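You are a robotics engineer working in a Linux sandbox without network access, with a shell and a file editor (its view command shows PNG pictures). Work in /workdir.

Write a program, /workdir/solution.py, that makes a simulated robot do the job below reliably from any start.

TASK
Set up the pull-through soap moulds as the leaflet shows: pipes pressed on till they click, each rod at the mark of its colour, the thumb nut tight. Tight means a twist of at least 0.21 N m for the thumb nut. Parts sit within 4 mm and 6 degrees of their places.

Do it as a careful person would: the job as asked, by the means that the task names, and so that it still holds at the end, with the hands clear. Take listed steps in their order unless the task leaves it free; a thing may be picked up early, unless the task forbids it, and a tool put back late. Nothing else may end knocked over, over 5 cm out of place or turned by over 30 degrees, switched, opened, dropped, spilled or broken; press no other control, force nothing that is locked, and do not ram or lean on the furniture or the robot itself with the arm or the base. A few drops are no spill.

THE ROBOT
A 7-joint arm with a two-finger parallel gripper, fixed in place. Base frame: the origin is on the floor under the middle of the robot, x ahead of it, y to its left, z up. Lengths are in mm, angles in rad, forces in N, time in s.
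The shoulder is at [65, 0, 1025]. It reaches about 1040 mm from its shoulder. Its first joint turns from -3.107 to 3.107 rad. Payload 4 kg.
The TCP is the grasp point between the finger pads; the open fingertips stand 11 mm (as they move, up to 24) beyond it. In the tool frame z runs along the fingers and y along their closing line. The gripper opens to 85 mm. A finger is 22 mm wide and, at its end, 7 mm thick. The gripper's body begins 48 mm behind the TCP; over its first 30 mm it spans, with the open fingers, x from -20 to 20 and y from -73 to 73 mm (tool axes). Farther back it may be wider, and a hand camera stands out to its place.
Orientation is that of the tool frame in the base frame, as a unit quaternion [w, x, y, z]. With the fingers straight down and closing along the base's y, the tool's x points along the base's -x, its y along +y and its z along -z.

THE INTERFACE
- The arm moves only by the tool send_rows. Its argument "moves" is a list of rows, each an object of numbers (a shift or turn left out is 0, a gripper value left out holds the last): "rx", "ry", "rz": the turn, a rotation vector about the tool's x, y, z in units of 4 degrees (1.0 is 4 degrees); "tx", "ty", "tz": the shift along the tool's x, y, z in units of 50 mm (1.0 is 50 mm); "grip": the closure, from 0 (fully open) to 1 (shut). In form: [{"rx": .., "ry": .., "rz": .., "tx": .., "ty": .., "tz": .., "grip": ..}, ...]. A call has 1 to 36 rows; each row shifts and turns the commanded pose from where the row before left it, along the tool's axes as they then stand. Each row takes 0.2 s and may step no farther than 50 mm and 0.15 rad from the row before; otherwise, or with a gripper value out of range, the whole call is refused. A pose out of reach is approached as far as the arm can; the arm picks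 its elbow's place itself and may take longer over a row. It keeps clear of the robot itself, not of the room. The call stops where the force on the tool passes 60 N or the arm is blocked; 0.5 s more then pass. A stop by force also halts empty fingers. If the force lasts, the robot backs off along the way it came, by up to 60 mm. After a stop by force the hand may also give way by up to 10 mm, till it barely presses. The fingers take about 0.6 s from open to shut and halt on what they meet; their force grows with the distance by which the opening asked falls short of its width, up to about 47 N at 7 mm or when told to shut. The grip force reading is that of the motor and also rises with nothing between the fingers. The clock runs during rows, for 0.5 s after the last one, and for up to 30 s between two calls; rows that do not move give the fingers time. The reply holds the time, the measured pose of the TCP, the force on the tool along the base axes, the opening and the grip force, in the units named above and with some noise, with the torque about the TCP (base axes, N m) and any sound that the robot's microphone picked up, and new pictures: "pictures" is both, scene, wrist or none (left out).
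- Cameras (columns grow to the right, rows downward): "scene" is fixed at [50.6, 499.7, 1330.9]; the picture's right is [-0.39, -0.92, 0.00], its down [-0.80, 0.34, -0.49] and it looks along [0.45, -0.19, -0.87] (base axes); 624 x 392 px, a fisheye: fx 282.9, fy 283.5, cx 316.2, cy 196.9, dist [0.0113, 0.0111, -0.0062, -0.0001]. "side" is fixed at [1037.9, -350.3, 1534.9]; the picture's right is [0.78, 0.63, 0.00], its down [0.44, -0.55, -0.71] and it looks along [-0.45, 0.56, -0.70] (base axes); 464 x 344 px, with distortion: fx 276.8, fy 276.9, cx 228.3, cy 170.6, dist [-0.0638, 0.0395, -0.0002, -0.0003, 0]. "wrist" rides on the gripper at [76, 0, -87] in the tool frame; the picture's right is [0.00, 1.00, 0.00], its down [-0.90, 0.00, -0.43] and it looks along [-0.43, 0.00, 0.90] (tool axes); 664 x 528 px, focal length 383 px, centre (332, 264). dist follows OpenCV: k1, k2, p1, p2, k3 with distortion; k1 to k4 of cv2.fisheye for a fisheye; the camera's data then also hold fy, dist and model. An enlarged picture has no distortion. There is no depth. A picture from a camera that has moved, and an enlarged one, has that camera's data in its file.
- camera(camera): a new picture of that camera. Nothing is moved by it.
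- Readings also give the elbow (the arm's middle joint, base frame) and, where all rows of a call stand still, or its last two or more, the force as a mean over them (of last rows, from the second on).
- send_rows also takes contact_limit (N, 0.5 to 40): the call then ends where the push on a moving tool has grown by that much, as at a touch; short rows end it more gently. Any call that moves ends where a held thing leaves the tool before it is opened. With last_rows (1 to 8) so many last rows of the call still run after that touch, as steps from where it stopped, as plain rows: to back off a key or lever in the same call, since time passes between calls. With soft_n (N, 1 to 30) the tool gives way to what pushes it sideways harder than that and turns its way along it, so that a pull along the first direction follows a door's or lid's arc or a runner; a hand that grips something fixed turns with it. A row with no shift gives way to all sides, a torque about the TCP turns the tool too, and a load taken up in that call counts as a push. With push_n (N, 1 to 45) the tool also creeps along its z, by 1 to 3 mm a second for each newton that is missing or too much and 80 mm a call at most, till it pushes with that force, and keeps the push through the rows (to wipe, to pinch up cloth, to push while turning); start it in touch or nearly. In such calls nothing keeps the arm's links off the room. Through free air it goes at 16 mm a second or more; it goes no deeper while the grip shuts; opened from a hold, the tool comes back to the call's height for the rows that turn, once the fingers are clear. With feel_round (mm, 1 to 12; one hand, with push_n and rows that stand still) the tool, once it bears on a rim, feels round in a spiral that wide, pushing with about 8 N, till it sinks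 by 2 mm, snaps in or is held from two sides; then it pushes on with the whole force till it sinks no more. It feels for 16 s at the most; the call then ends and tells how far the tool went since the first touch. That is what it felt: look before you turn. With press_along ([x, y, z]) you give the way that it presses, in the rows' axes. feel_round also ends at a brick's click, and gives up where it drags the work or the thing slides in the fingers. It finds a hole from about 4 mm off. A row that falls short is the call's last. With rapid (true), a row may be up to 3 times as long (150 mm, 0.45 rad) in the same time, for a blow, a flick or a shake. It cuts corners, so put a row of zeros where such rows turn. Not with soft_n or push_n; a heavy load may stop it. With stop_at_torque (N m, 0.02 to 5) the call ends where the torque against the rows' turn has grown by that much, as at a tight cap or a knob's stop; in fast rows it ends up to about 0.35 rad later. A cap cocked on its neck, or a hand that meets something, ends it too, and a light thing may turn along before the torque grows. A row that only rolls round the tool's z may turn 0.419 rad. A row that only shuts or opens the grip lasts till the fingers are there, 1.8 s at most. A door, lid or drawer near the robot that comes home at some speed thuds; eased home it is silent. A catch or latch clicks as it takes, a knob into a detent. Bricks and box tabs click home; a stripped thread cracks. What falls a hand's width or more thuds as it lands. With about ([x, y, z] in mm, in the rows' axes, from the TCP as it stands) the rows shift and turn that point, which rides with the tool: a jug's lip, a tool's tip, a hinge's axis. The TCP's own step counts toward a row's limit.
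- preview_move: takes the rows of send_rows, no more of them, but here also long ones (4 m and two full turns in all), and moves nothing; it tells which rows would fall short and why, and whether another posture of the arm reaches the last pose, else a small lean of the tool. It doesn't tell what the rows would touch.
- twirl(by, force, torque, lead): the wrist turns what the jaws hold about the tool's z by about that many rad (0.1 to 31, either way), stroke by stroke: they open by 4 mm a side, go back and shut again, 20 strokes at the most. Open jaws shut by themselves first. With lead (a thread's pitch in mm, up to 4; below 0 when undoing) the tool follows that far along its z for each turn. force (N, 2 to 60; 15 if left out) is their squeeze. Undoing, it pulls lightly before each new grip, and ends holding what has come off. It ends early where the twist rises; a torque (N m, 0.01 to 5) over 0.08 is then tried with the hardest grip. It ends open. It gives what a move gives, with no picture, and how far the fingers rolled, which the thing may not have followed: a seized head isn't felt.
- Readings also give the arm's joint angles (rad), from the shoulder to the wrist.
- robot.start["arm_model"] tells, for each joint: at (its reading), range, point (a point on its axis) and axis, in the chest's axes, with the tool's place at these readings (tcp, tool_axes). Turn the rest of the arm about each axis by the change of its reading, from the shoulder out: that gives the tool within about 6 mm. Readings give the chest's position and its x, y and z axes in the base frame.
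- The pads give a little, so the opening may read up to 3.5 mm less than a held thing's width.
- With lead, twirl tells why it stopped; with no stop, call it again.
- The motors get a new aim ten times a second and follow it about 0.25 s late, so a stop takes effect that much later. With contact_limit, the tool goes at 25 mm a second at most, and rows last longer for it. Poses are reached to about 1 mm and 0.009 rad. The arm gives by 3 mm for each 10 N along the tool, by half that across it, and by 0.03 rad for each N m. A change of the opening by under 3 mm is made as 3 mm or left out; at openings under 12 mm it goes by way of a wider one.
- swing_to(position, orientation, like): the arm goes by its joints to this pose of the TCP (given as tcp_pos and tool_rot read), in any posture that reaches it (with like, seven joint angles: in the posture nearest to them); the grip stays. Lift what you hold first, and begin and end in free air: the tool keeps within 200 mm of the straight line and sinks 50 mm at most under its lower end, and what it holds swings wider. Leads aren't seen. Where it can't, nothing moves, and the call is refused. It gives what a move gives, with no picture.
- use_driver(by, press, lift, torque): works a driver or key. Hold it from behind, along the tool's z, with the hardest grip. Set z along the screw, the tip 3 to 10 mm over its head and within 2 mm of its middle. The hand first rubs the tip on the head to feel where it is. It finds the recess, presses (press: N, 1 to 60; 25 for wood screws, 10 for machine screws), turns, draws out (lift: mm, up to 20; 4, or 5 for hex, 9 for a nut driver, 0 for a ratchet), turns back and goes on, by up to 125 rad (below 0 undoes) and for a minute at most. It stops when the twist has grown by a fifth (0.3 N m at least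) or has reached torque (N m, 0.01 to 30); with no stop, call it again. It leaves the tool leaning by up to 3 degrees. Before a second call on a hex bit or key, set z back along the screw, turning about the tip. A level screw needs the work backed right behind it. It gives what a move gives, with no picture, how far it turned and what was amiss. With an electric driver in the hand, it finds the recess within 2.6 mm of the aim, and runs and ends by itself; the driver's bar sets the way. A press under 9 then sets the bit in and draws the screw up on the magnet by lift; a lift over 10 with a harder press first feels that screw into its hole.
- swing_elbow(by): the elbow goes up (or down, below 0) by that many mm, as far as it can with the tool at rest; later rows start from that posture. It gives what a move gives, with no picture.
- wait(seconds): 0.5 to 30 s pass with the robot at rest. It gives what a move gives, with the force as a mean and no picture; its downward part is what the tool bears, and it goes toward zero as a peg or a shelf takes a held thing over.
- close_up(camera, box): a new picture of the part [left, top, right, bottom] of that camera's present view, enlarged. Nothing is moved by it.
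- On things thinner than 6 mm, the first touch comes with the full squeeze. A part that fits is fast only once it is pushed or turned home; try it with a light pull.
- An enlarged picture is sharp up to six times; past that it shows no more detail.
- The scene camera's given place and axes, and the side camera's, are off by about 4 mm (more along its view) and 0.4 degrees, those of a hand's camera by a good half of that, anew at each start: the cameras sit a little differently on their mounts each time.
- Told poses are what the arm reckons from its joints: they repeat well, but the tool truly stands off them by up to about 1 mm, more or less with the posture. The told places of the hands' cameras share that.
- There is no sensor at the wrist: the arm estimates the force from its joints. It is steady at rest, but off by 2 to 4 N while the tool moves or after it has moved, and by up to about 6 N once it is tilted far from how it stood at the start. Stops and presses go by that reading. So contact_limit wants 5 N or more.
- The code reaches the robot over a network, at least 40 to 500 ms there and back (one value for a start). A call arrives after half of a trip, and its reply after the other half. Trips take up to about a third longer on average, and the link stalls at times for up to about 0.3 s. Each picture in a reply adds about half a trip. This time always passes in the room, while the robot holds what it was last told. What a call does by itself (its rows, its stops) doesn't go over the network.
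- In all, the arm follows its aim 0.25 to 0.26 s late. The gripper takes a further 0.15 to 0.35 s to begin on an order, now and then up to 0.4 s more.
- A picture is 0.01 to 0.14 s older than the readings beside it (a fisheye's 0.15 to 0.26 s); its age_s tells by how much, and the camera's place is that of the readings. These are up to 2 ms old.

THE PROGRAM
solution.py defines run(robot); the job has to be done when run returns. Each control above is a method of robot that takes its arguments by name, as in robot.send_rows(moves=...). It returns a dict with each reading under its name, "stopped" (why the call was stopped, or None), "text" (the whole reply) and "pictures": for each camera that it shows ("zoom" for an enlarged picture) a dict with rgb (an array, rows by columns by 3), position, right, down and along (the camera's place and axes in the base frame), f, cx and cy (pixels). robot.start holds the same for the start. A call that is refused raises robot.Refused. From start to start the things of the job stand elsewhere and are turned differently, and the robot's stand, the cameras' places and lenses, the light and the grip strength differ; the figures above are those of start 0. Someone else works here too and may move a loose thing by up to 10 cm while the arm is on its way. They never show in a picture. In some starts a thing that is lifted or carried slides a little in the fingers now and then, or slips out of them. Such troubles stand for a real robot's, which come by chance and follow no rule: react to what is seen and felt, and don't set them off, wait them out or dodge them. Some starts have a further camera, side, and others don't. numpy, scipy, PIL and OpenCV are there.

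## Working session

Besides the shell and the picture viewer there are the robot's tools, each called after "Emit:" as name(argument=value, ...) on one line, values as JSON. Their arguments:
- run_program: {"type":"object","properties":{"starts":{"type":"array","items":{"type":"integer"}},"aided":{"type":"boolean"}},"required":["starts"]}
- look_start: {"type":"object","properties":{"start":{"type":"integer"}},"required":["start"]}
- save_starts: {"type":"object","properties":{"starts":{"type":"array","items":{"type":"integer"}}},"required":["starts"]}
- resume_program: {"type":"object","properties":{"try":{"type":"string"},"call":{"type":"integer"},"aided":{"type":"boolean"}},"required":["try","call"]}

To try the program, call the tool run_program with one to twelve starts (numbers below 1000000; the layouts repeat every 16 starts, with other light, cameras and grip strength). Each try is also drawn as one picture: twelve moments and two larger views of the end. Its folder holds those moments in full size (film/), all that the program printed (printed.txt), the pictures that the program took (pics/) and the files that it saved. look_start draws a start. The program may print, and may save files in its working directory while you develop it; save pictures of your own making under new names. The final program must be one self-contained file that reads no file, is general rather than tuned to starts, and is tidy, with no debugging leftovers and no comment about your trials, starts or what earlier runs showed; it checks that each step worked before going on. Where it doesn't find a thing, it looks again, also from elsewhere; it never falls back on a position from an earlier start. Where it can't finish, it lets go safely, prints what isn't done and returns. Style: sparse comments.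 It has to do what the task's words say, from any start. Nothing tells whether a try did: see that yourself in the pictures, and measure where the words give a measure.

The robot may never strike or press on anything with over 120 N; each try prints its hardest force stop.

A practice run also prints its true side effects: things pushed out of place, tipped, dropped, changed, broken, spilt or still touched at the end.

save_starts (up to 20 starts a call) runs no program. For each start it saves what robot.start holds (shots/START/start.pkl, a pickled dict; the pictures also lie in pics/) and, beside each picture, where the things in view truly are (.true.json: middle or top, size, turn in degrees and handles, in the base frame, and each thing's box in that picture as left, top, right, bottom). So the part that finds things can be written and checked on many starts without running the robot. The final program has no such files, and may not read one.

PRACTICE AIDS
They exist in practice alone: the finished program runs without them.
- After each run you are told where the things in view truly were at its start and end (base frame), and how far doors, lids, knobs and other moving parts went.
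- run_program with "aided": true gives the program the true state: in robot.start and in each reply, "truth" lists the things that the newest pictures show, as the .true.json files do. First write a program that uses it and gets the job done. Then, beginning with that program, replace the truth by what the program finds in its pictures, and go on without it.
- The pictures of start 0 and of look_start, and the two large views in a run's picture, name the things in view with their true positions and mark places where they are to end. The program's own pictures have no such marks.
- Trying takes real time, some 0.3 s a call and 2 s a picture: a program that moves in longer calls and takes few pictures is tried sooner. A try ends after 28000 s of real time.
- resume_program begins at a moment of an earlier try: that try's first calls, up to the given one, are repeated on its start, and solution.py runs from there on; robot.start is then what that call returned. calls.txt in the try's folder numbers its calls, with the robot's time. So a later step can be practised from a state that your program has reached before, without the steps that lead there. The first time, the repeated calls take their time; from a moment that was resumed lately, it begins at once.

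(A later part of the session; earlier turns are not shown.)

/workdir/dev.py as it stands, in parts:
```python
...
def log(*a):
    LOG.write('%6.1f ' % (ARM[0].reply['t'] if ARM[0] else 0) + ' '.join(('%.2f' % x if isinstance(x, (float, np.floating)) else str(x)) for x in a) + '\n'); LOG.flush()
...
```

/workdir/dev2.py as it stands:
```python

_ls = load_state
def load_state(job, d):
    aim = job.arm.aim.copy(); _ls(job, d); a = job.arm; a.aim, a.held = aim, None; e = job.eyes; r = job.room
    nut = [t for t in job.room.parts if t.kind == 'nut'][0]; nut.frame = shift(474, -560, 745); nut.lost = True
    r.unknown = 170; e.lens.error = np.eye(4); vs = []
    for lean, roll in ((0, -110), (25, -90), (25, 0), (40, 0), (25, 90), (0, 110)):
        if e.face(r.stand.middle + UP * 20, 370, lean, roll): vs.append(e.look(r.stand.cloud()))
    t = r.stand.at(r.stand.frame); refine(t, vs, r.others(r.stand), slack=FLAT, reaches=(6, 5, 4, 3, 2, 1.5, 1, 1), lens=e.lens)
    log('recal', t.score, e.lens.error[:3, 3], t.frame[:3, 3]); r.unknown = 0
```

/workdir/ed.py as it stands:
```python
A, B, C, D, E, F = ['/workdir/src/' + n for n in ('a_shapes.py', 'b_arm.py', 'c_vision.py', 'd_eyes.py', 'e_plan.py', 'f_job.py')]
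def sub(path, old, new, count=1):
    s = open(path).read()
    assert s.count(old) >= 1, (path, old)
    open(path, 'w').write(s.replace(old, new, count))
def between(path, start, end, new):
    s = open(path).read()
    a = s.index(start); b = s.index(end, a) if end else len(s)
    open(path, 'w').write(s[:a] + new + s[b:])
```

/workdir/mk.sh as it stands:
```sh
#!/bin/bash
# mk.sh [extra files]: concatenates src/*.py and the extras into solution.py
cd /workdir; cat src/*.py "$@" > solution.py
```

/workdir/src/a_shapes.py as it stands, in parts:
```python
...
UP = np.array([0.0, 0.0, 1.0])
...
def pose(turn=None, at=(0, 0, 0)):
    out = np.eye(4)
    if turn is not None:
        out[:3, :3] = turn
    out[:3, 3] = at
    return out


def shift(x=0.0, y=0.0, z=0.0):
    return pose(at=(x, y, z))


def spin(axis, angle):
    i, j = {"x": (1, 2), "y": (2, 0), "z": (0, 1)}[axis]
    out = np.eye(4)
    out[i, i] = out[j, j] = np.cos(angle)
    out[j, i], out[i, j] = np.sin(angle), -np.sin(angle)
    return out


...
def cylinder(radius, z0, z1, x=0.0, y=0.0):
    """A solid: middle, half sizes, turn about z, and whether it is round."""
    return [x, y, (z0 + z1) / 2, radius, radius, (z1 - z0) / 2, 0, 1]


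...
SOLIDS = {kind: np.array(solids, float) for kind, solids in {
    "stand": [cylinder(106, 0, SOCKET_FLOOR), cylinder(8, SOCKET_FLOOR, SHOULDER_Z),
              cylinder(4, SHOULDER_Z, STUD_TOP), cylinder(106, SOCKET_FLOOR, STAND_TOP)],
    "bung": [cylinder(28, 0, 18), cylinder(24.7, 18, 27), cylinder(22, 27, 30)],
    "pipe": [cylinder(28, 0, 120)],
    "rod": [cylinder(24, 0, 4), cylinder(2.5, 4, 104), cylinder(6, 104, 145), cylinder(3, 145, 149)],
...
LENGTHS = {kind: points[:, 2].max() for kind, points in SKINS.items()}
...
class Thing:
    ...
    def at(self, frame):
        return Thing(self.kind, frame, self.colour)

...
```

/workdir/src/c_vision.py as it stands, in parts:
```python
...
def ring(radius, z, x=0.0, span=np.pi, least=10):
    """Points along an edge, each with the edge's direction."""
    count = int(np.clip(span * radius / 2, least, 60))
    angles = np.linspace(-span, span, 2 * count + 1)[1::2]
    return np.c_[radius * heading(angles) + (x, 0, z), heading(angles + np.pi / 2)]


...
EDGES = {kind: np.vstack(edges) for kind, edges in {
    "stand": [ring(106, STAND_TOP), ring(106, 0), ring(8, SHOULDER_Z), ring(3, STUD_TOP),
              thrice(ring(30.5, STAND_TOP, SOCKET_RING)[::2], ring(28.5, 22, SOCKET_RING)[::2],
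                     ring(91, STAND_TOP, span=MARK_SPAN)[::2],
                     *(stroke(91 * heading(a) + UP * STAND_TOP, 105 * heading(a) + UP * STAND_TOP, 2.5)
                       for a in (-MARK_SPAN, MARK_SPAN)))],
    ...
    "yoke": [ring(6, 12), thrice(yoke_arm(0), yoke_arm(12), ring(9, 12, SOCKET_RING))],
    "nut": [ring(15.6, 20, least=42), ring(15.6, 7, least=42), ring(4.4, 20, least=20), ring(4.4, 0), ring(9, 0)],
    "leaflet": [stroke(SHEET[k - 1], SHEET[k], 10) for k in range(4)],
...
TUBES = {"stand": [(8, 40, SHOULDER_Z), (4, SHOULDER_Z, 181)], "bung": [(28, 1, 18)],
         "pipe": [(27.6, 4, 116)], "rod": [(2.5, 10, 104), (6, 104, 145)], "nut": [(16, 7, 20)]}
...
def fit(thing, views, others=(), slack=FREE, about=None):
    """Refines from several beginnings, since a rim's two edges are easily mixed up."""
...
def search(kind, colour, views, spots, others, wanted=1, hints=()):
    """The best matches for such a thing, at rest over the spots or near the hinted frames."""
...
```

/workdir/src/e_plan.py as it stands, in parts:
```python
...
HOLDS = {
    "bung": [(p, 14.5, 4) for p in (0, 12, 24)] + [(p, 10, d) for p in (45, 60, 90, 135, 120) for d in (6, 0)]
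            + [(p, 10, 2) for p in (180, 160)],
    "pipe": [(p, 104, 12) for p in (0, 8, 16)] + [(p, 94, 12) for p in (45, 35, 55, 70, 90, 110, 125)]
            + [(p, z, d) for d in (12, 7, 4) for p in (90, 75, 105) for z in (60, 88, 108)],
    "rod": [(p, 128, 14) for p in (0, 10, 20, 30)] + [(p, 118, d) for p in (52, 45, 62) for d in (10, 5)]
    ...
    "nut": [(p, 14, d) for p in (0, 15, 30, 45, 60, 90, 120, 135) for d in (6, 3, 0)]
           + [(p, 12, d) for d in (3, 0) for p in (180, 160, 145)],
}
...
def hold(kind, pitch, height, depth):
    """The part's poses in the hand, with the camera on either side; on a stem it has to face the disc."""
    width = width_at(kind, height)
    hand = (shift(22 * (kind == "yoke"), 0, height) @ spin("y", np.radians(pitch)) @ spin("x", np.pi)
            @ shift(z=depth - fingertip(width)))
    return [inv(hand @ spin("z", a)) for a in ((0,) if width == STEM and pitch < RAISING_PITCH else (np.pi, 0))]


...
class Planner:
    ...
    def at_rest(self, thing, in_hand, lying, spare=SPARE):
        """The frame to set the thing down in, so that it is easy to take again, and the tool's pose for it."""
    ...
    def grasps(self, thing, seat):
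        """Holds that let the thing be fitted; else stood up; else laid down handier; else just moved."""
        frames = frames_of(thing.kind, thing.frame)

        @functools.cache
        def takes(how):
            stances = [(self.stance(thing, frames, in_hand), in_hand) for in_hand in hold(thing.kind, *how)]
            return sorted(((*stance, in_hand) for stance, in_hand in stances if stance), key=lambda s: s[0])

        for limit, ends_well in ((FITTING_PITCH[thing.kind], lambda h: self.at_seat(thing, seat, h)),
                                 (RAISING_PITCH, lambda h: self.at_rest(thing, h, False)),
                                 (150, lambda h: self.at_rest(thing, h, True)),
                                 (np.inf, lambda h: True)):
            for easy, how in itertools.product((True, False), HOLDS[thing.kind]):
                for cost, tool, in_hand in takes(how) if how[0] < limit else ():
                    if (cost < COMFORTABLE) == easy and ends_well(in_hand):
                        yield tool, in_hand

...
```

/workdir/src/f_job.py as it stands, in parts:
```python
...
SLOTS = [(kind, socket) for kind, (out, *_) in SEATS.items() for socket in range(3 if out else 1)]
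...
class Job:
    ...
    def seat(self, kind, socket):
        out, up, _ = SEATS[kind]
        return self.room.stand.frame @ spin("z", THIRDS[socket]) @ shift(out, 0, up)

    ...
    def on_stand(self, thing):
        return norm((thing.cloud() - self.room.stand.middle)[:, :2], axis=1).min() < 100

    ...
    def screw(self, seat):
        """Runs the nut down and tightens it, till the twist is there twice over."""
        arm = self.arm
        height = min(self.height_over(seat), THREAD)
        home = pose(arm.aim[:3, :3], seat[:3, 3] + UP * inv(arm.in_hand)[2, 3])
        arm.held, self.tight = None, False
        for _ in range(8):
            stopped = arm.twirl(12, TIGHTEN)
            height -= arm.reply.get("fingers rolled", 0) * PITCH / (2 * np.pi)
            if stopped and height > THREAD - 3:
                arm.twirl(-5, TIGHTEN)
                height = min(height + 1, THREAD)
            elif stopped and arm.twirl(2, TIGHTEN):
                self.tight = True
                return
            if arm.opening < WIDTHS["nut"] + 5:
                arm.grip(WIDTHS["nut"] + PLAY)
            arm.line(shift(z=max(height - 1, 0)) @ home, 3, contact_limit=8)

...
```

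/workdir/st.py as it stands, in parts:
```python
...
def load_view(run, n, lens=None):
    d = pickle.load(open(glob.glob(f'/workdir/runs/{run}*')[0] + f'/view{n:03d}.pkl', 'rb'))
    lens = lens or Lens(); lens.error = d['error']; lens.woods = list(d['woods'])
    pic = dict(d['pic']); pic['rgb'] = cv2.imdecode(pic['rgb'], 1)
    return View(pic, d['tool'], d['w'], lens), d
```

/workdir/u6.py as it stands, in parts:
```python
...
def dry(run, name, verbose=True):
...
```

View /workdir/v/a.png

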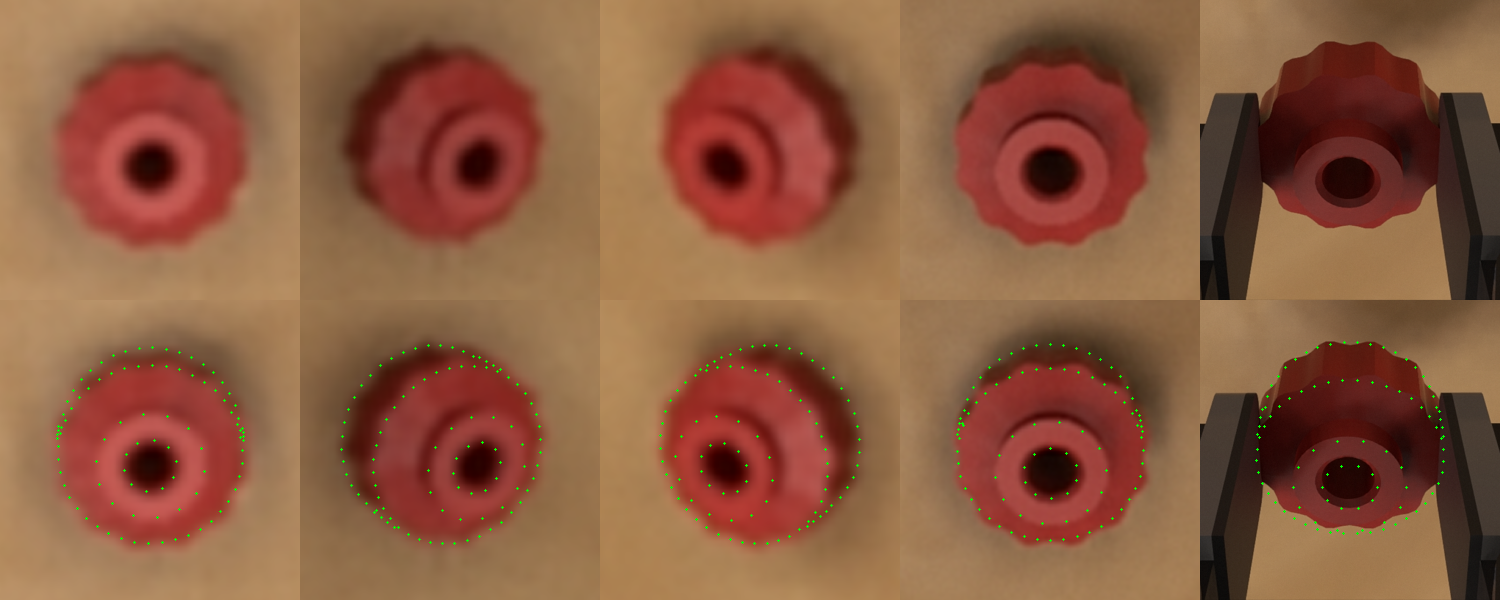

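```bash
cd /workdir; cat > u16.py <<'E'
import st
from st import *
import re
cases=[]
for d in sorted(glob.glob('runs/02[458]_*')):
    run=d.split('/')[1]
    for l in open(d+'/log.txt'):
        m=re.search(r'(recognise \[\] -> <nut.*?v(\d+)$)|(in_fingers v(\d+) <nut)',l.strip())
        if m and 'err' in l:
            n=int(m.group(2) or m.group(4)); v,dd=load_view(run,n)
            T=dd['truth']; T=T['things'] if isinstance(T,dict) else T
            T=[x for x in T if 'nut' in x['name']]
            if not T: continue
            th=[Thing(k,f,c,fi) for k,f,c,fi in dd['things']]
            nut=[t for t in th if t.kind=='nut'][0]
            c=np.array(T[0]['centre'],float)
            if norm(nut.middle-c)>8: continue
            kind=('hand' if m.group(4) else 'seat' if c[2]>900 else 'rest')+('F' if T[0]['tilt']>150 else '')
            cases.append((kind,v,nut,[t for t in th if t is not nut],c))
cases=[c for k in sorted({c[0] for c in cases}) for c in [c for c in cases if c[0]==k][:10]]
for r,z,hub,extra in ((15.6,7,9,0),(15.6,9,9,0),(15.8,9,9.3,0),(15.8,10,9.3,0),(16,9,9.3,1),(15.6,9,9.3,1)):
    EDGES['nut']=np.vstack([ring(r,20,least=42),ring(r,z,least=42),ring(4.4,20,least=20),ring(4.4,0),ring(hub,0)]+[ring(hub,5.5)]*extra)
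    st.TUBES['nut']=[(16,z,20)]; SOLIDS['nut'][:]=[cylinder(9,0,z),cylinder(16,z,20)]
    res={}
    for kind,v,nut,oth,c in cases:
        t=nut.at(shift(*(c-nut.middle))@nut.frame); fit(t,[v],oth,(6,6,6,2,2,2)); res.setdefault(kind,[]).append((t.score,(t.middle-c)[2]))
    print(r,z,hub,extra,' '.join('%s s%.2f dz%.1f±%.1f'%(k,*np.mean(x,0),np.std(x,0)[1]) for k,x in res.items()))
E
python3 u16.py
```

```text
15.6 7 9 0 hand s0.67 dz1.3±0.6 handF s0.61 dz2.4±0.4 rest s0.76 dz2.4±0.7 restF s0.74 dz5.1±0.8
15.6 9 9 0 hand s0.64 dz2.3±0.4 handF s0.60 dz4.4±0.3 rest s0.76 dz3.1±0.5 restF s0.72 dz7.5±0.5
15.8 9 9.3 0 hand s0.63 dz1.5±0.6 handF s0.59 dz3.5±0.3 rest s0.76 dz1.5±0.5 restF s0.68 dz3.9±1.0
15.8 10 9.3 0 hand s0.61 dz2.3±1.0 handF s0.54 dz4.7±0.4 rest s0.76 dz1.9±0.7 restF s0.66 dz6.0±1.4
16 9 9.3 1 hand s0.63 dz0.7±0.7 handF s0.58 dz2.5±0.3 rest s0.75 dz-0.1±0.5 restF s0.69 dz2.0±0.4
15.6 9 9.3 1 hand s0.64 dz2.3±0.4 handF s0.59 dz4.3±0.3 rest s0.76 dz3.1±0.5 restF s0.69 dz7.0±0.9
```

```bash
cd /workdir; sed -i 's/^for r,z,hub,extra in .*/for r,z,hub,extra in ((15.85,7,9,0),(16,7,9,0),(16,7.7,9,0),(15.9,7.5,9.2,0),(16,6.5,9,0)):/' u16.py; python3 u16.py
```

```text
15.85 7 9 0 hand s0.65 dz0.1±0.4 handF s0.61 dz0.6±0.3 rest s0.75 dz0.4±0.7 restF s0.71 dz2.5±0.9
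16 7 9 0 hand s0.64 dz-0.7±0.6 handF s0.60 dz-0.1±0.6 rest s0.75 dz-0.8±0.7 restF s0.71 dz1.2±0.8
16 7.7 9 0 hand s0.64 dz-0.3±0.6 handF s0.58 dz1.4±0.6 rest s0.75 dz-0.6±0.6 restF s0.72 dz1.6±0.8
15.9 7.5 9.2 0 hand s0.65 dz0.1±0.7 handF s0.59 dz1.8±0.4 rest s0.75 dz0.2±0.6 restF s0.71 dz1.8±1.0
16 6.5 9 0 hand s0.64 dz-1.1±0.6 handF s0.60 dz-0.4±0.4 rest s0.74 dz-1.0±0.8 restF s0.70 dz0.5±0.5
```

```bash
cd /workdir; python3 - <<'E'
from ed import *
sub(C, "ring(15.6, 20, least=42), ring(15.6, 7, least=42)", "ring(15.9, 20, least=42), ring(15.9, 7, least=42)")
sub(E, "[(p, 12, d) for d in (3, 0) for p in (180, 160, 145)],", "[(150, z, 0) for z in (13, 12, 11)] + [(p, 12, 3) for p in (180, 160)],")
sub(E, "(150, lambda h: self.at_rest(thing, h, True))", "(155, lambda h: self.at_rest(thing, h, True))")
E
cat > u17.py <<'E'
import u6
from st import *
import st
_load=u6.load
def trial(run,kind,R,z,xy):
    def ld(run,name):
        j=_load(run,name); r=j.room
        for slot in SLOTS:
            if slot[0]==kind and (kind!='bung' or slot[1]==2): break
            t=[t for t in r.parts if t.kind==slot[0] and not t.fitted and (t.kind!='rod' or t.colour==j.eyes.marks[slot[1]])][0]; t.fitted=slot; t.lost=False; t.frame=j.seat(*slot)
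        t=[t for t in r.parts if t.kind==kind and not t.fitted][0]; t.lost=False
        for o in r.parts:
            if not o.fitted and o is not t and j.on_stand(o): o.lost=True
        t.frame=shift(*xy,r.level+z)@R@shift(z=-LENGTHS[kind]/2)
        und=j.undone; j.undone=lambda: [s for s in und() if s[0]==kind]
        return j
    u6.load=ld
    d = glob.glob(f'runs/{run}*')[0]
    print(kind,xy,end=' '); u6.dry(run, min(int(f.split('_')[-1][:-4]) for f in glob.glob(d + '/state_*.pkl')))
if __name__=='__main__':
  k=sys.argv[1]
  for xy in ((463,-415),(585,-80),(260,-100),(700,420),(400,650)):
    trial('024_start33',k,spin('x',np.pi),LENGTHS[k]/2-0.7,xy)
E
(python3 u17.py nut > o1.txt 2>&1 & python3 u17.py bung > o2.txt 2>&1; wait); cat o1.txt o2.txt | sed -E 's/\^[0-9]+\[[0-9,]*\](e[0-9]+)? //g' | cut -c1-260
```

```text
nut (463, -415) 024_start33 cpu 5 nut:p150(c0.2) down@596,-201L nut:p45(c2.9) down@584,-80 nut:p0(c0.1) OK|
nut (585, -80) 024_start33 cpu 4 nut:p150(c0.2) down@589,-161L nut:p45(c2.2) down@584,-80 nut:p0(c0.1) OK|
nut (260, -100) 024_start33 cpu 5 nut:p150(c0.4) down@596,-201L nut:p45(c2.9) down@584,-80 nut:p0(c0.1) OK|
nut (700, 420) 024_start33 cpu 8 nut:p150(c0.5) down@589,-161L nut:p45(c2.2) down@584,-80 nut:p0(c0.1) OK|
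nut (400, 650) 024_start33 cpu 6 nut:p150(c0.4) down@400,530L nut:p45(c1.4) down@576,224 nut:p0(c0.1) OK|
bung (463, -415) 024_start33 cpu 4 LOST green rod bung:p135(c0.4) down@403,-422L bung:p45(c2.4) down@416,-432 bung:p0(c0.1) OK|
bung (585, -80) 024_start33 cpu 4 LOST green rod bung:p135(c0.4) down@581,-94L bung:p45(c0.5) down@584,-80 bung:p0(c0.1) OK|
bung (260, -100) 024_start33 cpu 4 LOST green rod bung:p135(c0.5) down@581,-94L bung:p45(c0.5) down@584,-80 bung:p0(c0.1) OK|
bung (700, 420) 024_start33 cpu 5 LOST green rod bung:p135(c1.3) down@570,237L bung:p45(c1.4) down@576,224 bung:p0(c0.1) OK|
bung (400, 650) 024_start33 cpu 4 LOST green rod bung:p135(c0.1) down@357,593L bung:p45(c2.4) down@336,616 bung:p0(c0.1) OK|
```

```bash
cd /workdir; sh mk.sh dev.py dev2.py
```

```text
(no output)
```

Emit:
resume_program(try="026_start113", call=542, aided=true)

```text
start 113: the program ran to its end; ended at 1511 s after 112 calls; force stops 0; side effects: none; picture: runs/029_start113/film.png
truly, at the start (base frame, mm): column stand middle [490.0, 79.0, 832.0], turned -98.0 degrees; pipe bung middle [442.0, 557.0, 755.0], turned -86.0 degrees; pipe bung middle [322.0, 195.0, 755.0], turned 173.0 degrees; pipe bung middle [398.0, 288.0, 763.0], turned 79.0 degrees; pink pull rod middle [481.0, -228.0, 822.0], turned 36.0 degrees; green pull rod middle [443.0, 0.0, 770.0], turned -31.0 degrees; brown pull rod middle [520.0, -296.0, 822.0], turned -89.0 degrees; three-armed yoke middle [355.0, -218.0, 764.0], turned -79.0 degrees; clear pipe middle [313.0, 494.0, 772.0], turned 159.0 degrees; clear pipe middle [396.0, 425.0, 808.0], turned -90.0 degrees; clear pipe middle [597.0, 483.0, 768.0], turned -154.0 degrees; thumb nut middle [333.0,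 -362.0, 753.0], turned -80.0 degrees; pull rod board middle [398.0, -226.0, 749.0], turned -79.0 degrees; pull-through mould leaflet middle [759.0, 41.0, 873.0], turned -87.0 degrees; face cloth middle [690.0, -439.0, 747.0], its own corners [[679.0, -490.0, 748.0], [846.0, -577.0, 764.0], [604.0, -415.0, 748.0], [567.0, -280.0, 743.0]], 61% lying open
truly, at the end (base frame, mm): column stand middle [490.0, 79.0, 832.0], turned -98.0 degrees; pipe bung middle [455.0, 34.0, 773.0], turned 140.0 degrees; pipe bung middle [468.0, 133.0, 773.0], turned -160.0 degrees; pipe bung middle [547.0, 71.0, 773.0], turned -14.0 degrees; pink pull rod middle [547.0, 71.0, 862.0], turned 75.0 degrees; green pull rod middle [468.0, 133.0, 862.0], turned -34.0 degrees; brown pull rod middle [455.0, 34.0, 862.0], turned -44.0 degrees; three-armed yoke middle [509.0, 76.0, 902.0], turned -98.0 degrees; clear pipe middle [547.0, 71.0, 836.0], turned -22.0 degrees; clear pipe middle [468.0, 133.0, 836.0], turned -167.0 degrees; clear pipe middle [455.0, 34.0, 836.0], turned -172.0 degrees; thumb nut middle [490.0, 79.0, 918.0], turned -27.0 degrees; pull-through mould leaflet middle [759.0, 41.0, 873.0], turned -87.0 degrees
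Done: pipes clicked on, rods at their marks, yoke on, thumb nut tight.
```

```bash
cd /workdir; grep -v -E " place | seek |==" $(ls -d runs/029*)/log.txt | head -50 | cut -c1-170
```

```text
1145.1 recal 0.82 [ 0.4 -0.4 -4.3] [490.7  78.9 741.7]
1161.3 search nut  [v6 v7 v8] [<nut [ 537.4 -343.3  750.1] t179.5 s0.85>]
1161.3 PICK <nut [ 537.4 -343.3  750.1] t179.5 s0.70> pitch 150.00 w 33.00 lean 29.69 ytilt -0.01
1172.0 recognise [] -> <nut [ 537.9 -344.3  750.1] t176.8 s0.71> v10
1181.1 in_fingers v11 <nut [ 539.3 -342.5  779.6] t178.5 s0.67 err[ 1.3  0.5 -0.4] T180> d [-1.5 -0.3  1.3] rot [ 0.2  1.6 -0.1] w 32.40
1197.3 in_fingers v13 <nut [ 599.8 -192.3  787.6] t89.5 s0.67 err[-1.2 -1.3 -2.4] T88> d [ 0.1 -0.1 -0. ] rot [ 0.1  0.5 -0.1] w 32.40
1199.7 in_fingers v14 <nut [ 599.9 -191.9  772.5] t89.8 s0.65 err[-1.1 -0.9 -2.5] T89> d [ 0.3 -0.1 -0.2] rot [ 0.1  0.2 -0.1] w 32.40
1204.4 lower [[ 596.6 -201.4  757.2] -4 1.00] -> -2.90 v14
1207.6 recognise [] -> <nut [ 596.9 -191.4  757.2] t90.0 s0.63 err[-1.1 -2.4  1.2] T90> v15
1207.6 set_down [] -> None v15
1207.6 PICK <nut [ 596.9 -191.4  757.2] t90.0 s0.65 err[-1.1 -2.4  1.2] T90> pitch 45.00 w 33.00 lean 45.86 ytilt -0.17
1227.8 recognise [] -> <nut [ 598.4 -190.1  757.2] t90.0 s0.63 err[ 0.4 -1.1  1.2] T90> v17
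1236.4 in_fingers v18 <nut [ 598.7 -189.5  787.4] t93.5 s0.67 err[ 0.7 -0.5  1.4] T90> d [ 0.2 -0.4 -0.4] rot [ 0.3  3.6 -0.3] w 32.40
1249.4 in_fingers v20 <nut [583.9 -78.  781.8] t4.2 s0.74 err[-0.1  0.  -0.2] T3> d [-1.7 -0.5  1.7] rot [ 0.2 -4.2 -0.3] w 32.40
1251.6 in_fingers v21 <nut [583.5 -80.4 766. ] t0.4 s0.73 err[ 0.5 -0.4 -0. ] T1> d [0.4 0.7 0.3] rot [-0.2 -0.3  0.2] w 32.40
1256.4    reply stopped in row 10: touch {} tcp [584.8 -95.8 768.8] F [-0.9 -5.4  2.4] w 32.40 
1256.4 lower [[584.  -80.  741.2] -4 1.00] -> -1.44 v21
1259.7 recognise [] -> <nut [584.6 -76.6 747. ] t0.6 s0.72 err[ 0.6  3.4 -3. ] T0> v22
1259.7 set_down [] -> None v22
1259.7 PICK <nut [584.6 -76.6 747. ] t0.6 s0.73 err[ 0.6  3.4 -3. ] T0> pitch 0.00 w 33.00 lean 0.60 ytilt -0.01
1268.7 recognise [] -> <nut [583.6 -80.5 747. ] t0.0 s0.67 err[-0.4 -0.5 -3. ] T0> v24
1277.8 in_fingers v25 <nut [584.7 -80.5 781. ] t2.8 s0.66 err[ 0.7 -0.5  0. ] T0> d [ 1.5 -0.3 -3.1] rot [ 0.  3. -0.] w 31.60
1285.1 recognise [] -> <stand [491.1  78.6 771.2] t0.0 s0.75 err[ 1.1 -0.4  0.7] T0> v27
1285.1 in_fingers v28 <nut [490.8  78.8 963.5] t0.4 s0.69 err[ 0.8 -0.2  0.5] T3> d [ 0.4  0.1 -4.4] rot [ 0.1 -0.4 -0. ] w 31.20
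1288.5 in_fingers v29 <nut [490.9  79.1 943.6] t0.3 s0.69 err[0.9 0.1 0.6] T3> d [ 0.1 -0.   0.5] rot [ 0.   0.3 -0. ] w 31.20
1293.5 lower [[491.1  78.6 909.2] 6 1.00] -> 6.52 v29
1294.7    reply stopped in row 2: touch {} tcp [489.9  78.1 940.4] F [ 1.8 -1.1  1.5] w 31.20 
1294.7 lower [[491.1  78.6 909.2] -4 4.00] -> 6.52 v29
1348.2    reply  {'fingers rolled': 12.008, 'strokes': 5} tcp [490.2  78.6 939.6] F [ 0.9 -2.3  1.5] w 46.40 
1348.2 twirl [12 0.40] -> False v29
1409.6    reply  {'fingers rolled': 12.008, 'strokes': 5} tcp [491.   79.3 934.8] F [ 1.5 -2.2  1.6] w 46.40 
1409.6 twirl [12 0.40] -> False v29
1469.3    reply  {'fingers rolled': 12.008, 'strokes': 5} tcp [491.   78.3 934.2] F [ 0.9 -0.9 -0.5] w 46.40 
1469.3 twirl [12 0.40] -> False v29
1493.0    reply the twist at the wrist rose to the torque asked for {'fingers rolled': 1.693, 'strokes': 3} tcp [490.4  78.7 934.3] F [-0.4 -3.7  0.6] w 46.40 
1493.0 twirl [12 0.40] -> True v29
1505.0    reply the twist at the wrist rose to the torque asked for {'fingers rolled': 0.017, 'strokes': 2} tcp [490.2  78.6 934.4] F [ 0.5 -1.2  2.7] w 47.20 
1505.0 twirl [2 0.40] -> True v29
1507.9 recognise [] -> <nut [491.7  78.1 919.3] t0.0 s0.70 err[ 1.7 -0.9  1.3] T0> v30
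1507.9 check_seat [<nut [491.1  78.6 919.2] t0.0 s0.69 err[ 1.1 -0.4  1.2] T0> [nut 0]] -> None v30
1507.9 PRINT Done: pipes clicked on, rods at their marks, yoke on, thumb nut tight.
```

```bash
cd /workdir; python3 - <<'E'
from ed import *
sub(F, '''        home = pose(arm.aim[:3, :3], seat[:3, 3] + UP * inv(arm.in_hand)[2, 3])
''', '''        home = pose(arm.aim[:3, :3], seat[:3, 3] + UP * inv(hold("nut", *HOLDS["nut"][0])[0])[2, 3])
''')
E
sh mk.sh dev.py
```

```text
(no output)
```

Emit:
run_program(starts=[113,116,122,123,124,125,126,127], aided=true)

```text
start 113: the program ran to its end; ended at 1089 s after 554 calls; force stops 0; side effects: none; picture: runs/030_start113/film.png
truly, at the start (base frame, mm): column stand middle [490.0, 79.0, 832.0], turned -98.0 degrees; pipe bung middle [442.0, 557.0, 755.0], turned -86.0 degrees; pipe bung middle [322.0, 195.0, 755.0], turned 173.0 degrees; pipe bung middle [398.0, 288.0, 763.0], turned 79.0 degrees; pink pull rod middle [481.0, -228.0, 822.0], turned 36.0 degrees; green pull rod middle [443.0, 0.0, 770.0], turned -31.0 degrees; brown pull rod middle [520.0, -296.0, 822.0], turned -89.0 degrees; three-armed yoke middle [355.0, -218.0, 764.0], turned -79.0 degrees; clear pipe middle [313.0, 494.0, 772.0], turned 159.0 degrees; clear pipe middle [396.0, 425.0, 808.0], turned -90.0 degrees; clear pipe middle [597.0, 483.0, 768.0], turned -154.0 degrees; thumb nut middle [333.0, -362.0, 753.0], turned -80.0 degrees; pull rod board middle [398.0, -226.0, 749.0], turned -79.0 degrees; pull-through mould leaflet middle [759.0, 41.0, 873.0], turned -87.0 degrees; face cloth middle [690.0, -439.0, 747.0], its own corners [[679.0, -490.0, 748.0], [846.0, -577.0, 764.0], [604.0, -415.0, 748.0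], [567.0, -280.0, 743.0]], 61% lying open
truly, at the end (base frame, mm): column stand middle [490.0, 79.0, 832.0], turned -98.0 degrees; pipe bung middle [469.0, 133.0, 773.0], turned -82.0 degrees; pipe bung middle [455.0, 34.0, 773.0], turned 40.0 degrees; pipe bung middle [548.0, 71.0, 773.0], turned 82.0 degrees; pink pull rod middle [549.0, 71.0, 862.0], turned 77.0 degrees; green pull rod middle [469.0, 132.0, 862.0], turned -48.0 degrees; brown pull rod middle [456.0, 34.0, 862.0], turned -54.0 degrees; three-armed yoke middle [510.0, 77.0, 902.0], turned -98.0 degrees; clear pipe middle [548.0, 71.0, 836.0], turned -27.0 degrees; clear pipe middle [469.0, 133.0, 836.0], turned -154.0 degrees; clear pipe middle [455.0, 34.0, 836.0], turned 174.0 degrees; thumb nut middle [490.0, 79.0, 918.0], turned 0.0 degrees; pull-through mould leaflet middle [759.0, 41.0, 873.0], turned -87.0 degrees
pipe moved? | pipe could not be made out in hand | there is no room to take pipe | Done: pipes clicked on, rods at their marks, yoke on, thumb nut tight.

start 116: the program ran to its end; ended at 1238 s after 547 calls; force stops 0; side effects: none; picture: runs/030_start116/film.png
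truly, at the start (base frame, mm): column stand middle [496.0, -33.0, 832.0], turned -86.0 degrees; pipe bung middle [277.0, -27.0, 755.0], turned 24.0 degrees; pipe bung middle [350.0, 159.0, 755.0], turned -123.0 degrees; pipe bung middle [504.0, 138.0, 755.0], turned 66.0 degrees; pink pull rod middle [496.0, -354.0, 822.0], turned -85.0 degrees; green pull rod middle [485.0, -128.0, 769.0], turned 5.0 degrees; brown pull rod middle [515.0, -441.0, 822.0], turned -123.0 degrees; three-armed yoke middle [355.0, -351.0, 764.0], turned -85.0 degrees; clear pipe middle [282.0, 345.0, 776.0], turned 88.0 degrees; clear pipe middle [410.0, 338.0, 808.0], turned -97.0 degrees; clear pipe middle [511.0, 312.0, 776.0], turned 103.0 degrees; thumb nut middle [421.0, -508.0, 750.0], turned 116.0 degrees; pull rod board middle [397.0, -363.0, 749.0], turned -85.0 degrees; pull-through mould leaflet middle [754.0, -57.0, 873.0], turned -94.0 degrees; face cloth middle [690.0, -539.0, 747.0], its own corners [[679.0, -590.0, 748.0], [846.0, -677.0, 764.0], [604.0, -515.0, 748.0], [567.0, -380.0, 743.0]], 61% lying open
truly, at the end (base frame, mm): column stand middle [496.0, -33.0, 832.0], turned -86.0 degrees; pipe bung middle [472.0, -85.0, 773.0], turned 6.0 degrees; pipe bung middle [464.0, 15.0, 773.0], turned -30.0 degrees; pipe bung middle [554.0, -28.0, 773.0], turned 99.0 degrees; pink pull rod middle [555.0, -28.0, 862.0], turned -54.0 degrees; green pull rod middle [463.0, 15.0, 862.0], turned 140.0 degrees; brown pull rod middle [471.0, -84.0, 862.0], turned -90.0 degrees; three-armed yoke middle [516.0, -31.0, 902.0], turned -85.0 degrees; clear pipe middle [472.0, -85.0, 836.0], turned -90.0 degrees; clear pipe middle [554.0, -28.0, 836.0], turned -124.0 degrees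; clear pipe middle [464.0, 15.0, 836.0], turned -178.0 degrees; thumb nut middle [496.0, -33.0, 918.0], turned 138.0 degrees; pull-through mould leaflet middle [754.0, -57.0, 873.0], turned -94.0 degrees
bung slipped | nut slipped | Done: pipes clicked on, rods at their marks, yoke on, thumb nut tight.

start 122: the program ran to its end; ended at 705 s after 307 calls; force stops 0; side effects: column pipe2 on the floor; picture: runs/030_start122/film.png
truly, at the start (base frame, mm): column stand middle [445.0, 359.0, 832.0], turned -140.0 degrees; pipe bung middle [306.0, 210.0, 755.0], turned 38.0 degrees; pipe bung middle [-29.0, 587.0, 755.0], turned 150.0 degrees; pipe bung middle [15.0, 666.0, 755.0], turned -30.0 degrees; pink pull rod middle [769.0, 285.0, 814.0], turned 34.0 degrees; green pull rod middle [585.0, 239.0, 822.0], turned 170.0 degrees; brown pull rod middle [742.0, 118.0, 822.0], turned -130.0 degrees; three-armed yoke middle [552.0, 83.0, 764.0], turned -43.0 degrees; clear pipe middle [180.0, 389.0, 773.0], turned 16.0 degrees; clear pipe middle [121.0, 580.0, 808.0], turned -45.0 degrees; clear pipe middle [202.0, 570.0, 775.0], turned -140.0 degrees; thumb nut middle [690.0, 5.0, 750.0], turned 65.0 degrees; pull rod board middle [591.0, 102.0, 749.0], turned -43.0 degrees
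truly, at the end (base frame, mm): column stand middle [445.0, 359.0, 832.0], turned -140.0 degrees; pipe bung middle [389.0, 349.0, 773.0], turned 150.0 degrees; pipe bung middle [466.0, 414.0, 773.0], turned 64.0 degrees; pipe bung middle [483.0, 316.0, 774.0], turned -120.0 degrees; pink pull rod middle [769.0, 285.0, 814.0], turned 34.0 degrees; green pull rod middle [585.0, 239.0, 822.0], turned 170.0 degrees; brown pull rod middle [742.0, 118.0, 822.0], turned -130.0 degrees; three-armed yoke middle [552.0, 83.0, 764.0], turned -43.0 degrees; clear pipe middle [389.0, 349.0, 836.0], turned -94.0 degrees; clear pipe middle [466.0, 414.0, 836.0], turned -89.0 degrees; clear pipe middle [-301.0, 14.0, 28.0], turned -34.0 degrees; thumb nut middle [690.0, 5.0, 750.0], turned 65.0 degrees
bung slipped | pipe slipped | Stopped: pipe is nowhere in sight. Not done: pipe, rod, rod, rod, yoke, nut

start 123: the program ran to its end; ended at 1048 s after 543 calls; force stops 0; side effects: none; picture: runs/030_start123/film.png
truly, at the start (base frame, mm): column stand middle [410.0, 371.0, 832.0], turned 34.0 degrees; pipe bung middle [321.0, 215.0, 755.0], turned 134.0 degrees; pipe bung middle [177.0, 331.0, 755.0], turned -96.0 degrees; pipe bung middle [192.0, 611.0, 763.0], turned 115.0 degrees; pink pull rod middle [753.0, 359.0, 814.0], turned 4.0 degrees; green pull rod middle [480.0, 313.0, 770.0], turned -128.0 degrees; brown pull rod middle [797.0, 17.0, 755.0], turned -143.0 degrees; three-armed yoke middle [531.0, 94.0, 764.0], turned -46.0 degrees; clear pipe middle [100.0, 459.0, 776.0], turned -57.0 degrees; clear pipe middle [111.0, 571.0, 808.0], turned -47.0 degrees; clear pipe middle [131.0, 684.0, 773.0], turned 39.0 degrees; thumb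 nut middle [642.0, -50.0, 750.0], turned 158.0 degrees; pipe board middle [145.0, 535.0, 744.0], turned -47.0 degrees
truly, at the end (base frame, mm): column stand middle [410.0, 371.0, 832.0], turned 34.0 degrees; pipe bung middle [384.0, 319.0, 773.0], turned 20.0 degrees; pipe bung middle [378.0, 419.0, 773.0], turned -92.0 degrees; pipe bung middle [467.0, 375.0, 773.0], turned 180.0 degrees; pink pull rod middle [379.0, 419.0, 862.0], turned 52.0 degrees; green pull rod middle [384.0, 318.0, 862.0], turned -106.0 degrees; brown pull rod middle [467.0, 374.0, 862.0], turned -85.0 degrees; three-armed yoke middle [429.0, 372.0, 902.0], turned -87.0 degrees; clear pipe middle [378.0, 419.0, 836.0], turned -34.0 degrees; clear pipe middle [467.0, 375.0, 836.0], turned -86.0 degrees; clear pipe middle [384.0, 319.0, 836.0], turned -80.0 degrees; thumb nut middle [410.0, 371.0, 918.0], turned -168.0 degrees; pull-through mould leaflet middle [598.0, 621.0, 873.0], turned -31.0 degrees
Done: pipes clicked on, rods at their marks, yoke on, thumb nut tight.

start 124: the program ran to its end; ended at 561 s after 344 calls; force stops 0; side effects: none; picture: runs/030_start124/film.png
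truly, at the start (base frame, mm): column stand middle [505.0, 320.0, 832.0], turned -153.0 degrees; pipe bung middle [374.0, 139.0, 755.0], turned -94.0 degrees; pipe bung middle [263.0, 286.0, 755.0], turned -155.0 degrees; pipe bung middle [430.0, 543.0, 755.0], turned 91.0 degrees; pink pull rod middle [712.0, 132.0, 822.0], turned -42.0 degrees; green pull rod middle [639.0, 172.0, 822.0], turned -174.0 degrees; brown pull rod middle [796.0, 93.0, 822.0], turned 143.0 degrees; three-armed yoke middle [607.0, 38.0, 764.0], turned -42.0 degrees; clear pipe middle [28.0, 556.0, 768.0], turned -36.0 degrees; clear pipe middle [192.0, 510.0, 808.0], turned -45.0 degrees; clear pipe middle [291.0, 573.0, 776.0], turned -68.0 degrees; thumb nut middle [768.0, -26.0, 750.0], turned 138.0 degrees; pipe board middle [227.0, 474.0, 744.0], turned -45.0 degrees
truly, at the end (base frame, mm): column stand middle [505.0, 320.0, 832.0], turned -153.0 degrees; pipe bung middle [532.0, 268.0, 773.0], turned -134.0 degrees; pipe bung middle [447.0, 323.0, 773.0], turned -85.0 degrees; pipe bung middle [536.0, 368.0, 773.0], turned 129.0 degrees; pink pull rod middle [712.0, 132.0, 822.0], turned -42.0 degrees; green pull rod middle [611.0, 225.0, 818.0], turned -164.0 degrees; brown pull rod middle [796.0, 93.0, 822.0], turned 143.0 degrees; three-armed yoke middle [607.0, 38.0, 764.0], turned -42.0 degrees; clear pipe middle [532.0, 268.0, 836.0], turned -46.0 degrees; clear pipe middle [536.0, 368.0, 836.0], turned -86.0 degrees; clear pipe middle [447.0, 323.0, 836.0], turned -150.0 degrees; thumb nut middle [768.0, -26.0, 750.0], turned 138.0 degrees
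green rod slipped | Stopped: green rod is nowhere in sight. Not done: rod, rod, rod, yoke, nut

start 125: the program ran to its end; ended at 1161 s after 560 calls; force stops 0; side effects: none; picture: runs/030_start125/film.png
truly, at the start (base frame, mm): column stand middle [454.0, 16.0, 832.0], turned -167.0 degrees; pipe bung middle [371.0, 197.0, 759.0], turned 92.0 degrees; pipe bung middle [279.0, 486.0, 755.0], turned -108.0 degrees; pipe bung middle [273.0, 156.0, 755.0], turned -69.0 degrees; pink pull rod middle [476.0, -329.0, 822.0], turned 140.0 degrees; green pull rod middle [531.0, -152.0, 814.0], turned -93.0 degrees; brown pull rod middle [443.0, -446.0, 822.0], turned -4.0 degrees; three-armed yoke middle [346.0, -306.0, 764.0], turned -101.0 degrees; clear pipe middle [326.0, 280.0, 776.0], turned -169.0 degrees; clear pipe middle [396.0, 375.0, 808.0], turned -90.0 degrees; clear pipe middle [650.0, 355.0, 768.0], turned -150.0 degrees; thumb nut middle [350.0, -398.0, 758.0], turned -101.0 degrees; pull-through mould leaflet middle [762.0, 52.0, 873.0], turned -88.0 degrees; pipe board middle [396.0, 325.0, 744.0], turned -90.0 degrees
truly, at the end (base frame, mm): column stand middle [454.0, 16.0, 832.0], turned -167.0 degrees; pipe bung middle [495.0, 56.0, 773.0], turned 112.0 degrees; pipe bung middle [399.0, 32.0, 773.0], turned -61.0 degrees; pipe bung middle [467.0, -40.0, 773.0], turned -118.0 degrees; pink pull rod middle [467.0, -40.0, 862.0], turned 165.0 degrees; green pull rod middle [496.0, 55.0, 862.0], turned -68.0 degrees; brown pull rod middle [399.0, 32.0, 862.0], turned 46.0 degrees; three-armed yoke middle [467.0, 29.0, 902.0], turned -47.0 degrees; clear pipe middle [467.0, -40.0, 836.0], turned -127.0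 degrees; clear pipe middle [495.0, 56.0, 836.0], turned -137.0 degrees; clear pipe middle [399.0, 32.0, 836.0], turned 136.0 degrees; thumb nut middle [454.0, 16.0, 918.0], turned -74.0 degrees; pull-through mould leaflet middle [762.0, 52.0, 873.0], turned -88.0 degrees
bung slipped | pipe slipped | found no way for arm | found no way for arm | found no way for arm | found no way for arm | found no way for arm | found no way for arm | pipe slipped | Done: pipes clicked on, rods at their marks, yoke on, thumb nut tight.

start 126: the program ran to its end; ended at 1233 s after 616 calls; force stops 0; side effects: none; picture: runs/030_start126/film.png
truly, at the start (base frame, mm): column stand middle [470.0, -96.0, 832.0], turned 10.0 degrees; pipe bung middle [243.0, 65.0, 759.0], turned 98.0 degrees; pipe bung middle [251.0, -41.0, 755.0], turned -97.0 degrees; pipe bung middle [499.0, 182.0, 763.0], turned 173.0 degrees; pink pull rod middle [491.0, -433.0, 822.0], turned -94.0 degrees; green pull rod middle [475.0, -328.0, 822.0], turned -173.0 degrees; brown pull rod middle [466.0, -654.0, 755.0], turned -173.0 degrees; three-armed yoke middle [351.0, -408.0, 764.0], turned -94.0 degrees; clear pipe middle [311.0, 258.0, 775.0], turned 125.0 degrees; clear pipe middle [403.0, 228.0, 808.0], turned -93.0 degrees; clear pipe middle [498.0, 265.0, 776.0], turned -135.0 degrees; thumb nut middle [303.0, -526.0, 758.0], turned 145.0 degrees; pull-through mould leaflet middle [767.0, -120.0, 873.0], turned -78.0 degrees; pipe board middle [401.0, 178.0, 744.0], turned -93.0 degrees
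truly, at the end (base frame, mm): column stand middle [470.0, -96.0, 832.0], turned 10.0 degrees; pipe bung middle [524.0, -116.0, 773.0], turned 103.0 degrees; pipe bung middle [426.0, -134.0, 773.0], turned 84.0 degrees; pipe bung middle [461.0, -40.0, 773.0], turned -168.0 degrees; pink pull rod middle [461.0, -40.0, 862.0], turned -56.0 degrees; green pull rod middle [425.0, -134.0, 862.0], turned -151.0 degrees; brown pull rod middle [524.0, -116.0, 862.0], turned 59.0 degrees; three-armed yoke middle [467.0, -78.0, 902.0], turned 10.0 degrees; clear pipe middle [524.0, -116.0, 836.0], turned 171.0 degrees; clear pipe middle [461.0, -40.0, 836.0], turned -156.0 degrees; clear pipe middle [426.0, -134.0, 836.0], turned -178.0 degrees; thumb nut middle [470.0, -96.0, 918.0], turned -175.0 degrees; pull-through mould leaflet middle [767.0, -120.0, 873.0], turned -78.0 degrees
pipe slipped | brown rod slipped | brown rod moved? | Done: pipes clicked on, rods at their marks, yoke on, thumb nut tight.

start 127: the program ran to its end; ended at 2038 s after 980 calls; force stops 0; side effects: none; picture: runs/030_start127/film.png
truly, at the start (base frame, mm): column stand middle [523.0, -93.0, 832.0], turned -114.0 degrees; pipe bung middle [301.0, -86.0, 755.0], turned -111.0 degrees; pipe bung middle [515.0, 104.0, 760.0], turned -45.0 degrees; pipe bung middle [330.0, 147.0, 761.0], turned -18.0 degrees; pink pull rod middle [642.0, -381.0, 814.0], turned 6.0 degrees; green pull rod middle [540.0, -297.0, 822.0], turned -145.0 degrees; brown pull rod middle [560.0, -472.0, 822.0], turned 137.0 degrees; three-armed yoke middle [406.0, -362.0, 764.0], turned -92.0 degrees; clear pipe middle [364.0, 263.0, 776.0], turned 3.0 degrees; clear pipe middle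 [447.0, 287.0, 808.0], turned -102.0 degrees; clear pipe middle [551.0, 275.0, 776.0], turned -33.0 degrees; thumb nut middle [360.0, -518.0, 750.0], turned 88.0 degrees; pipe board middle [437.0, 238.0, 744.0], turned -102.0 degrees
truly, at the end (base frame, mm): column stand middle [523.0, -93.0, 832.0], turned -114.0 degrees; pipe bung middle [400.0, 57.0, 755.0], turned -133.0 degrees; pipe bung middle [518.0, -35.0, 773.0], turned 13.0 degrees; pipe bung middle [477.0, -127.0, 773.0], turned -117.0 degrees; pink pull rod middle [642.0, -381.0, 814.0], turned 6.0 degrees; green pull rod middle [540.0, -297.0, 822.0], turned -145.0 degrees; brown pull rod middle [560.0, -472.0, 822.0], turned 137.0 degrees; three-armed yoke middle [406.0, -362.0, 764.0], turned -92.0 degrees; clear pipe middle [477.0, -127.0, 836.0], turned 22.0 degrees; clear pipe middle [518.0, -35.0, 836.0], turned 176.0 degrees; clear pipe middle [459.0, 563.0, 768.0], turned 84.0 degrees; thumb nut middle [360.0, -518.0, 750.0], turned 88.0 degrees; pipe board middle [437.0, 238.0, 744.0], turned -102.0 degrees
pipe moved? | bung lies otherwise than it seemed | pipe slipped | pipe slipped | pipe slipped | pipe slipped | there is no room to take pipe | pipe slipped | there is no room to take pipe | there is no room to take pipe | there is no room to take pipe | there is no room to take pipe | there is no room to take pipe | there is no room to take pipe | there is no room to take pipe | there is no room to take pipe | there is no room to take pipe | there is no room to take pipe | fingers missed bung | bung moved? | Stopped: bung could not be fitted. Not done: bung, pipe, rod, rod, rod, yoke, nut
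```

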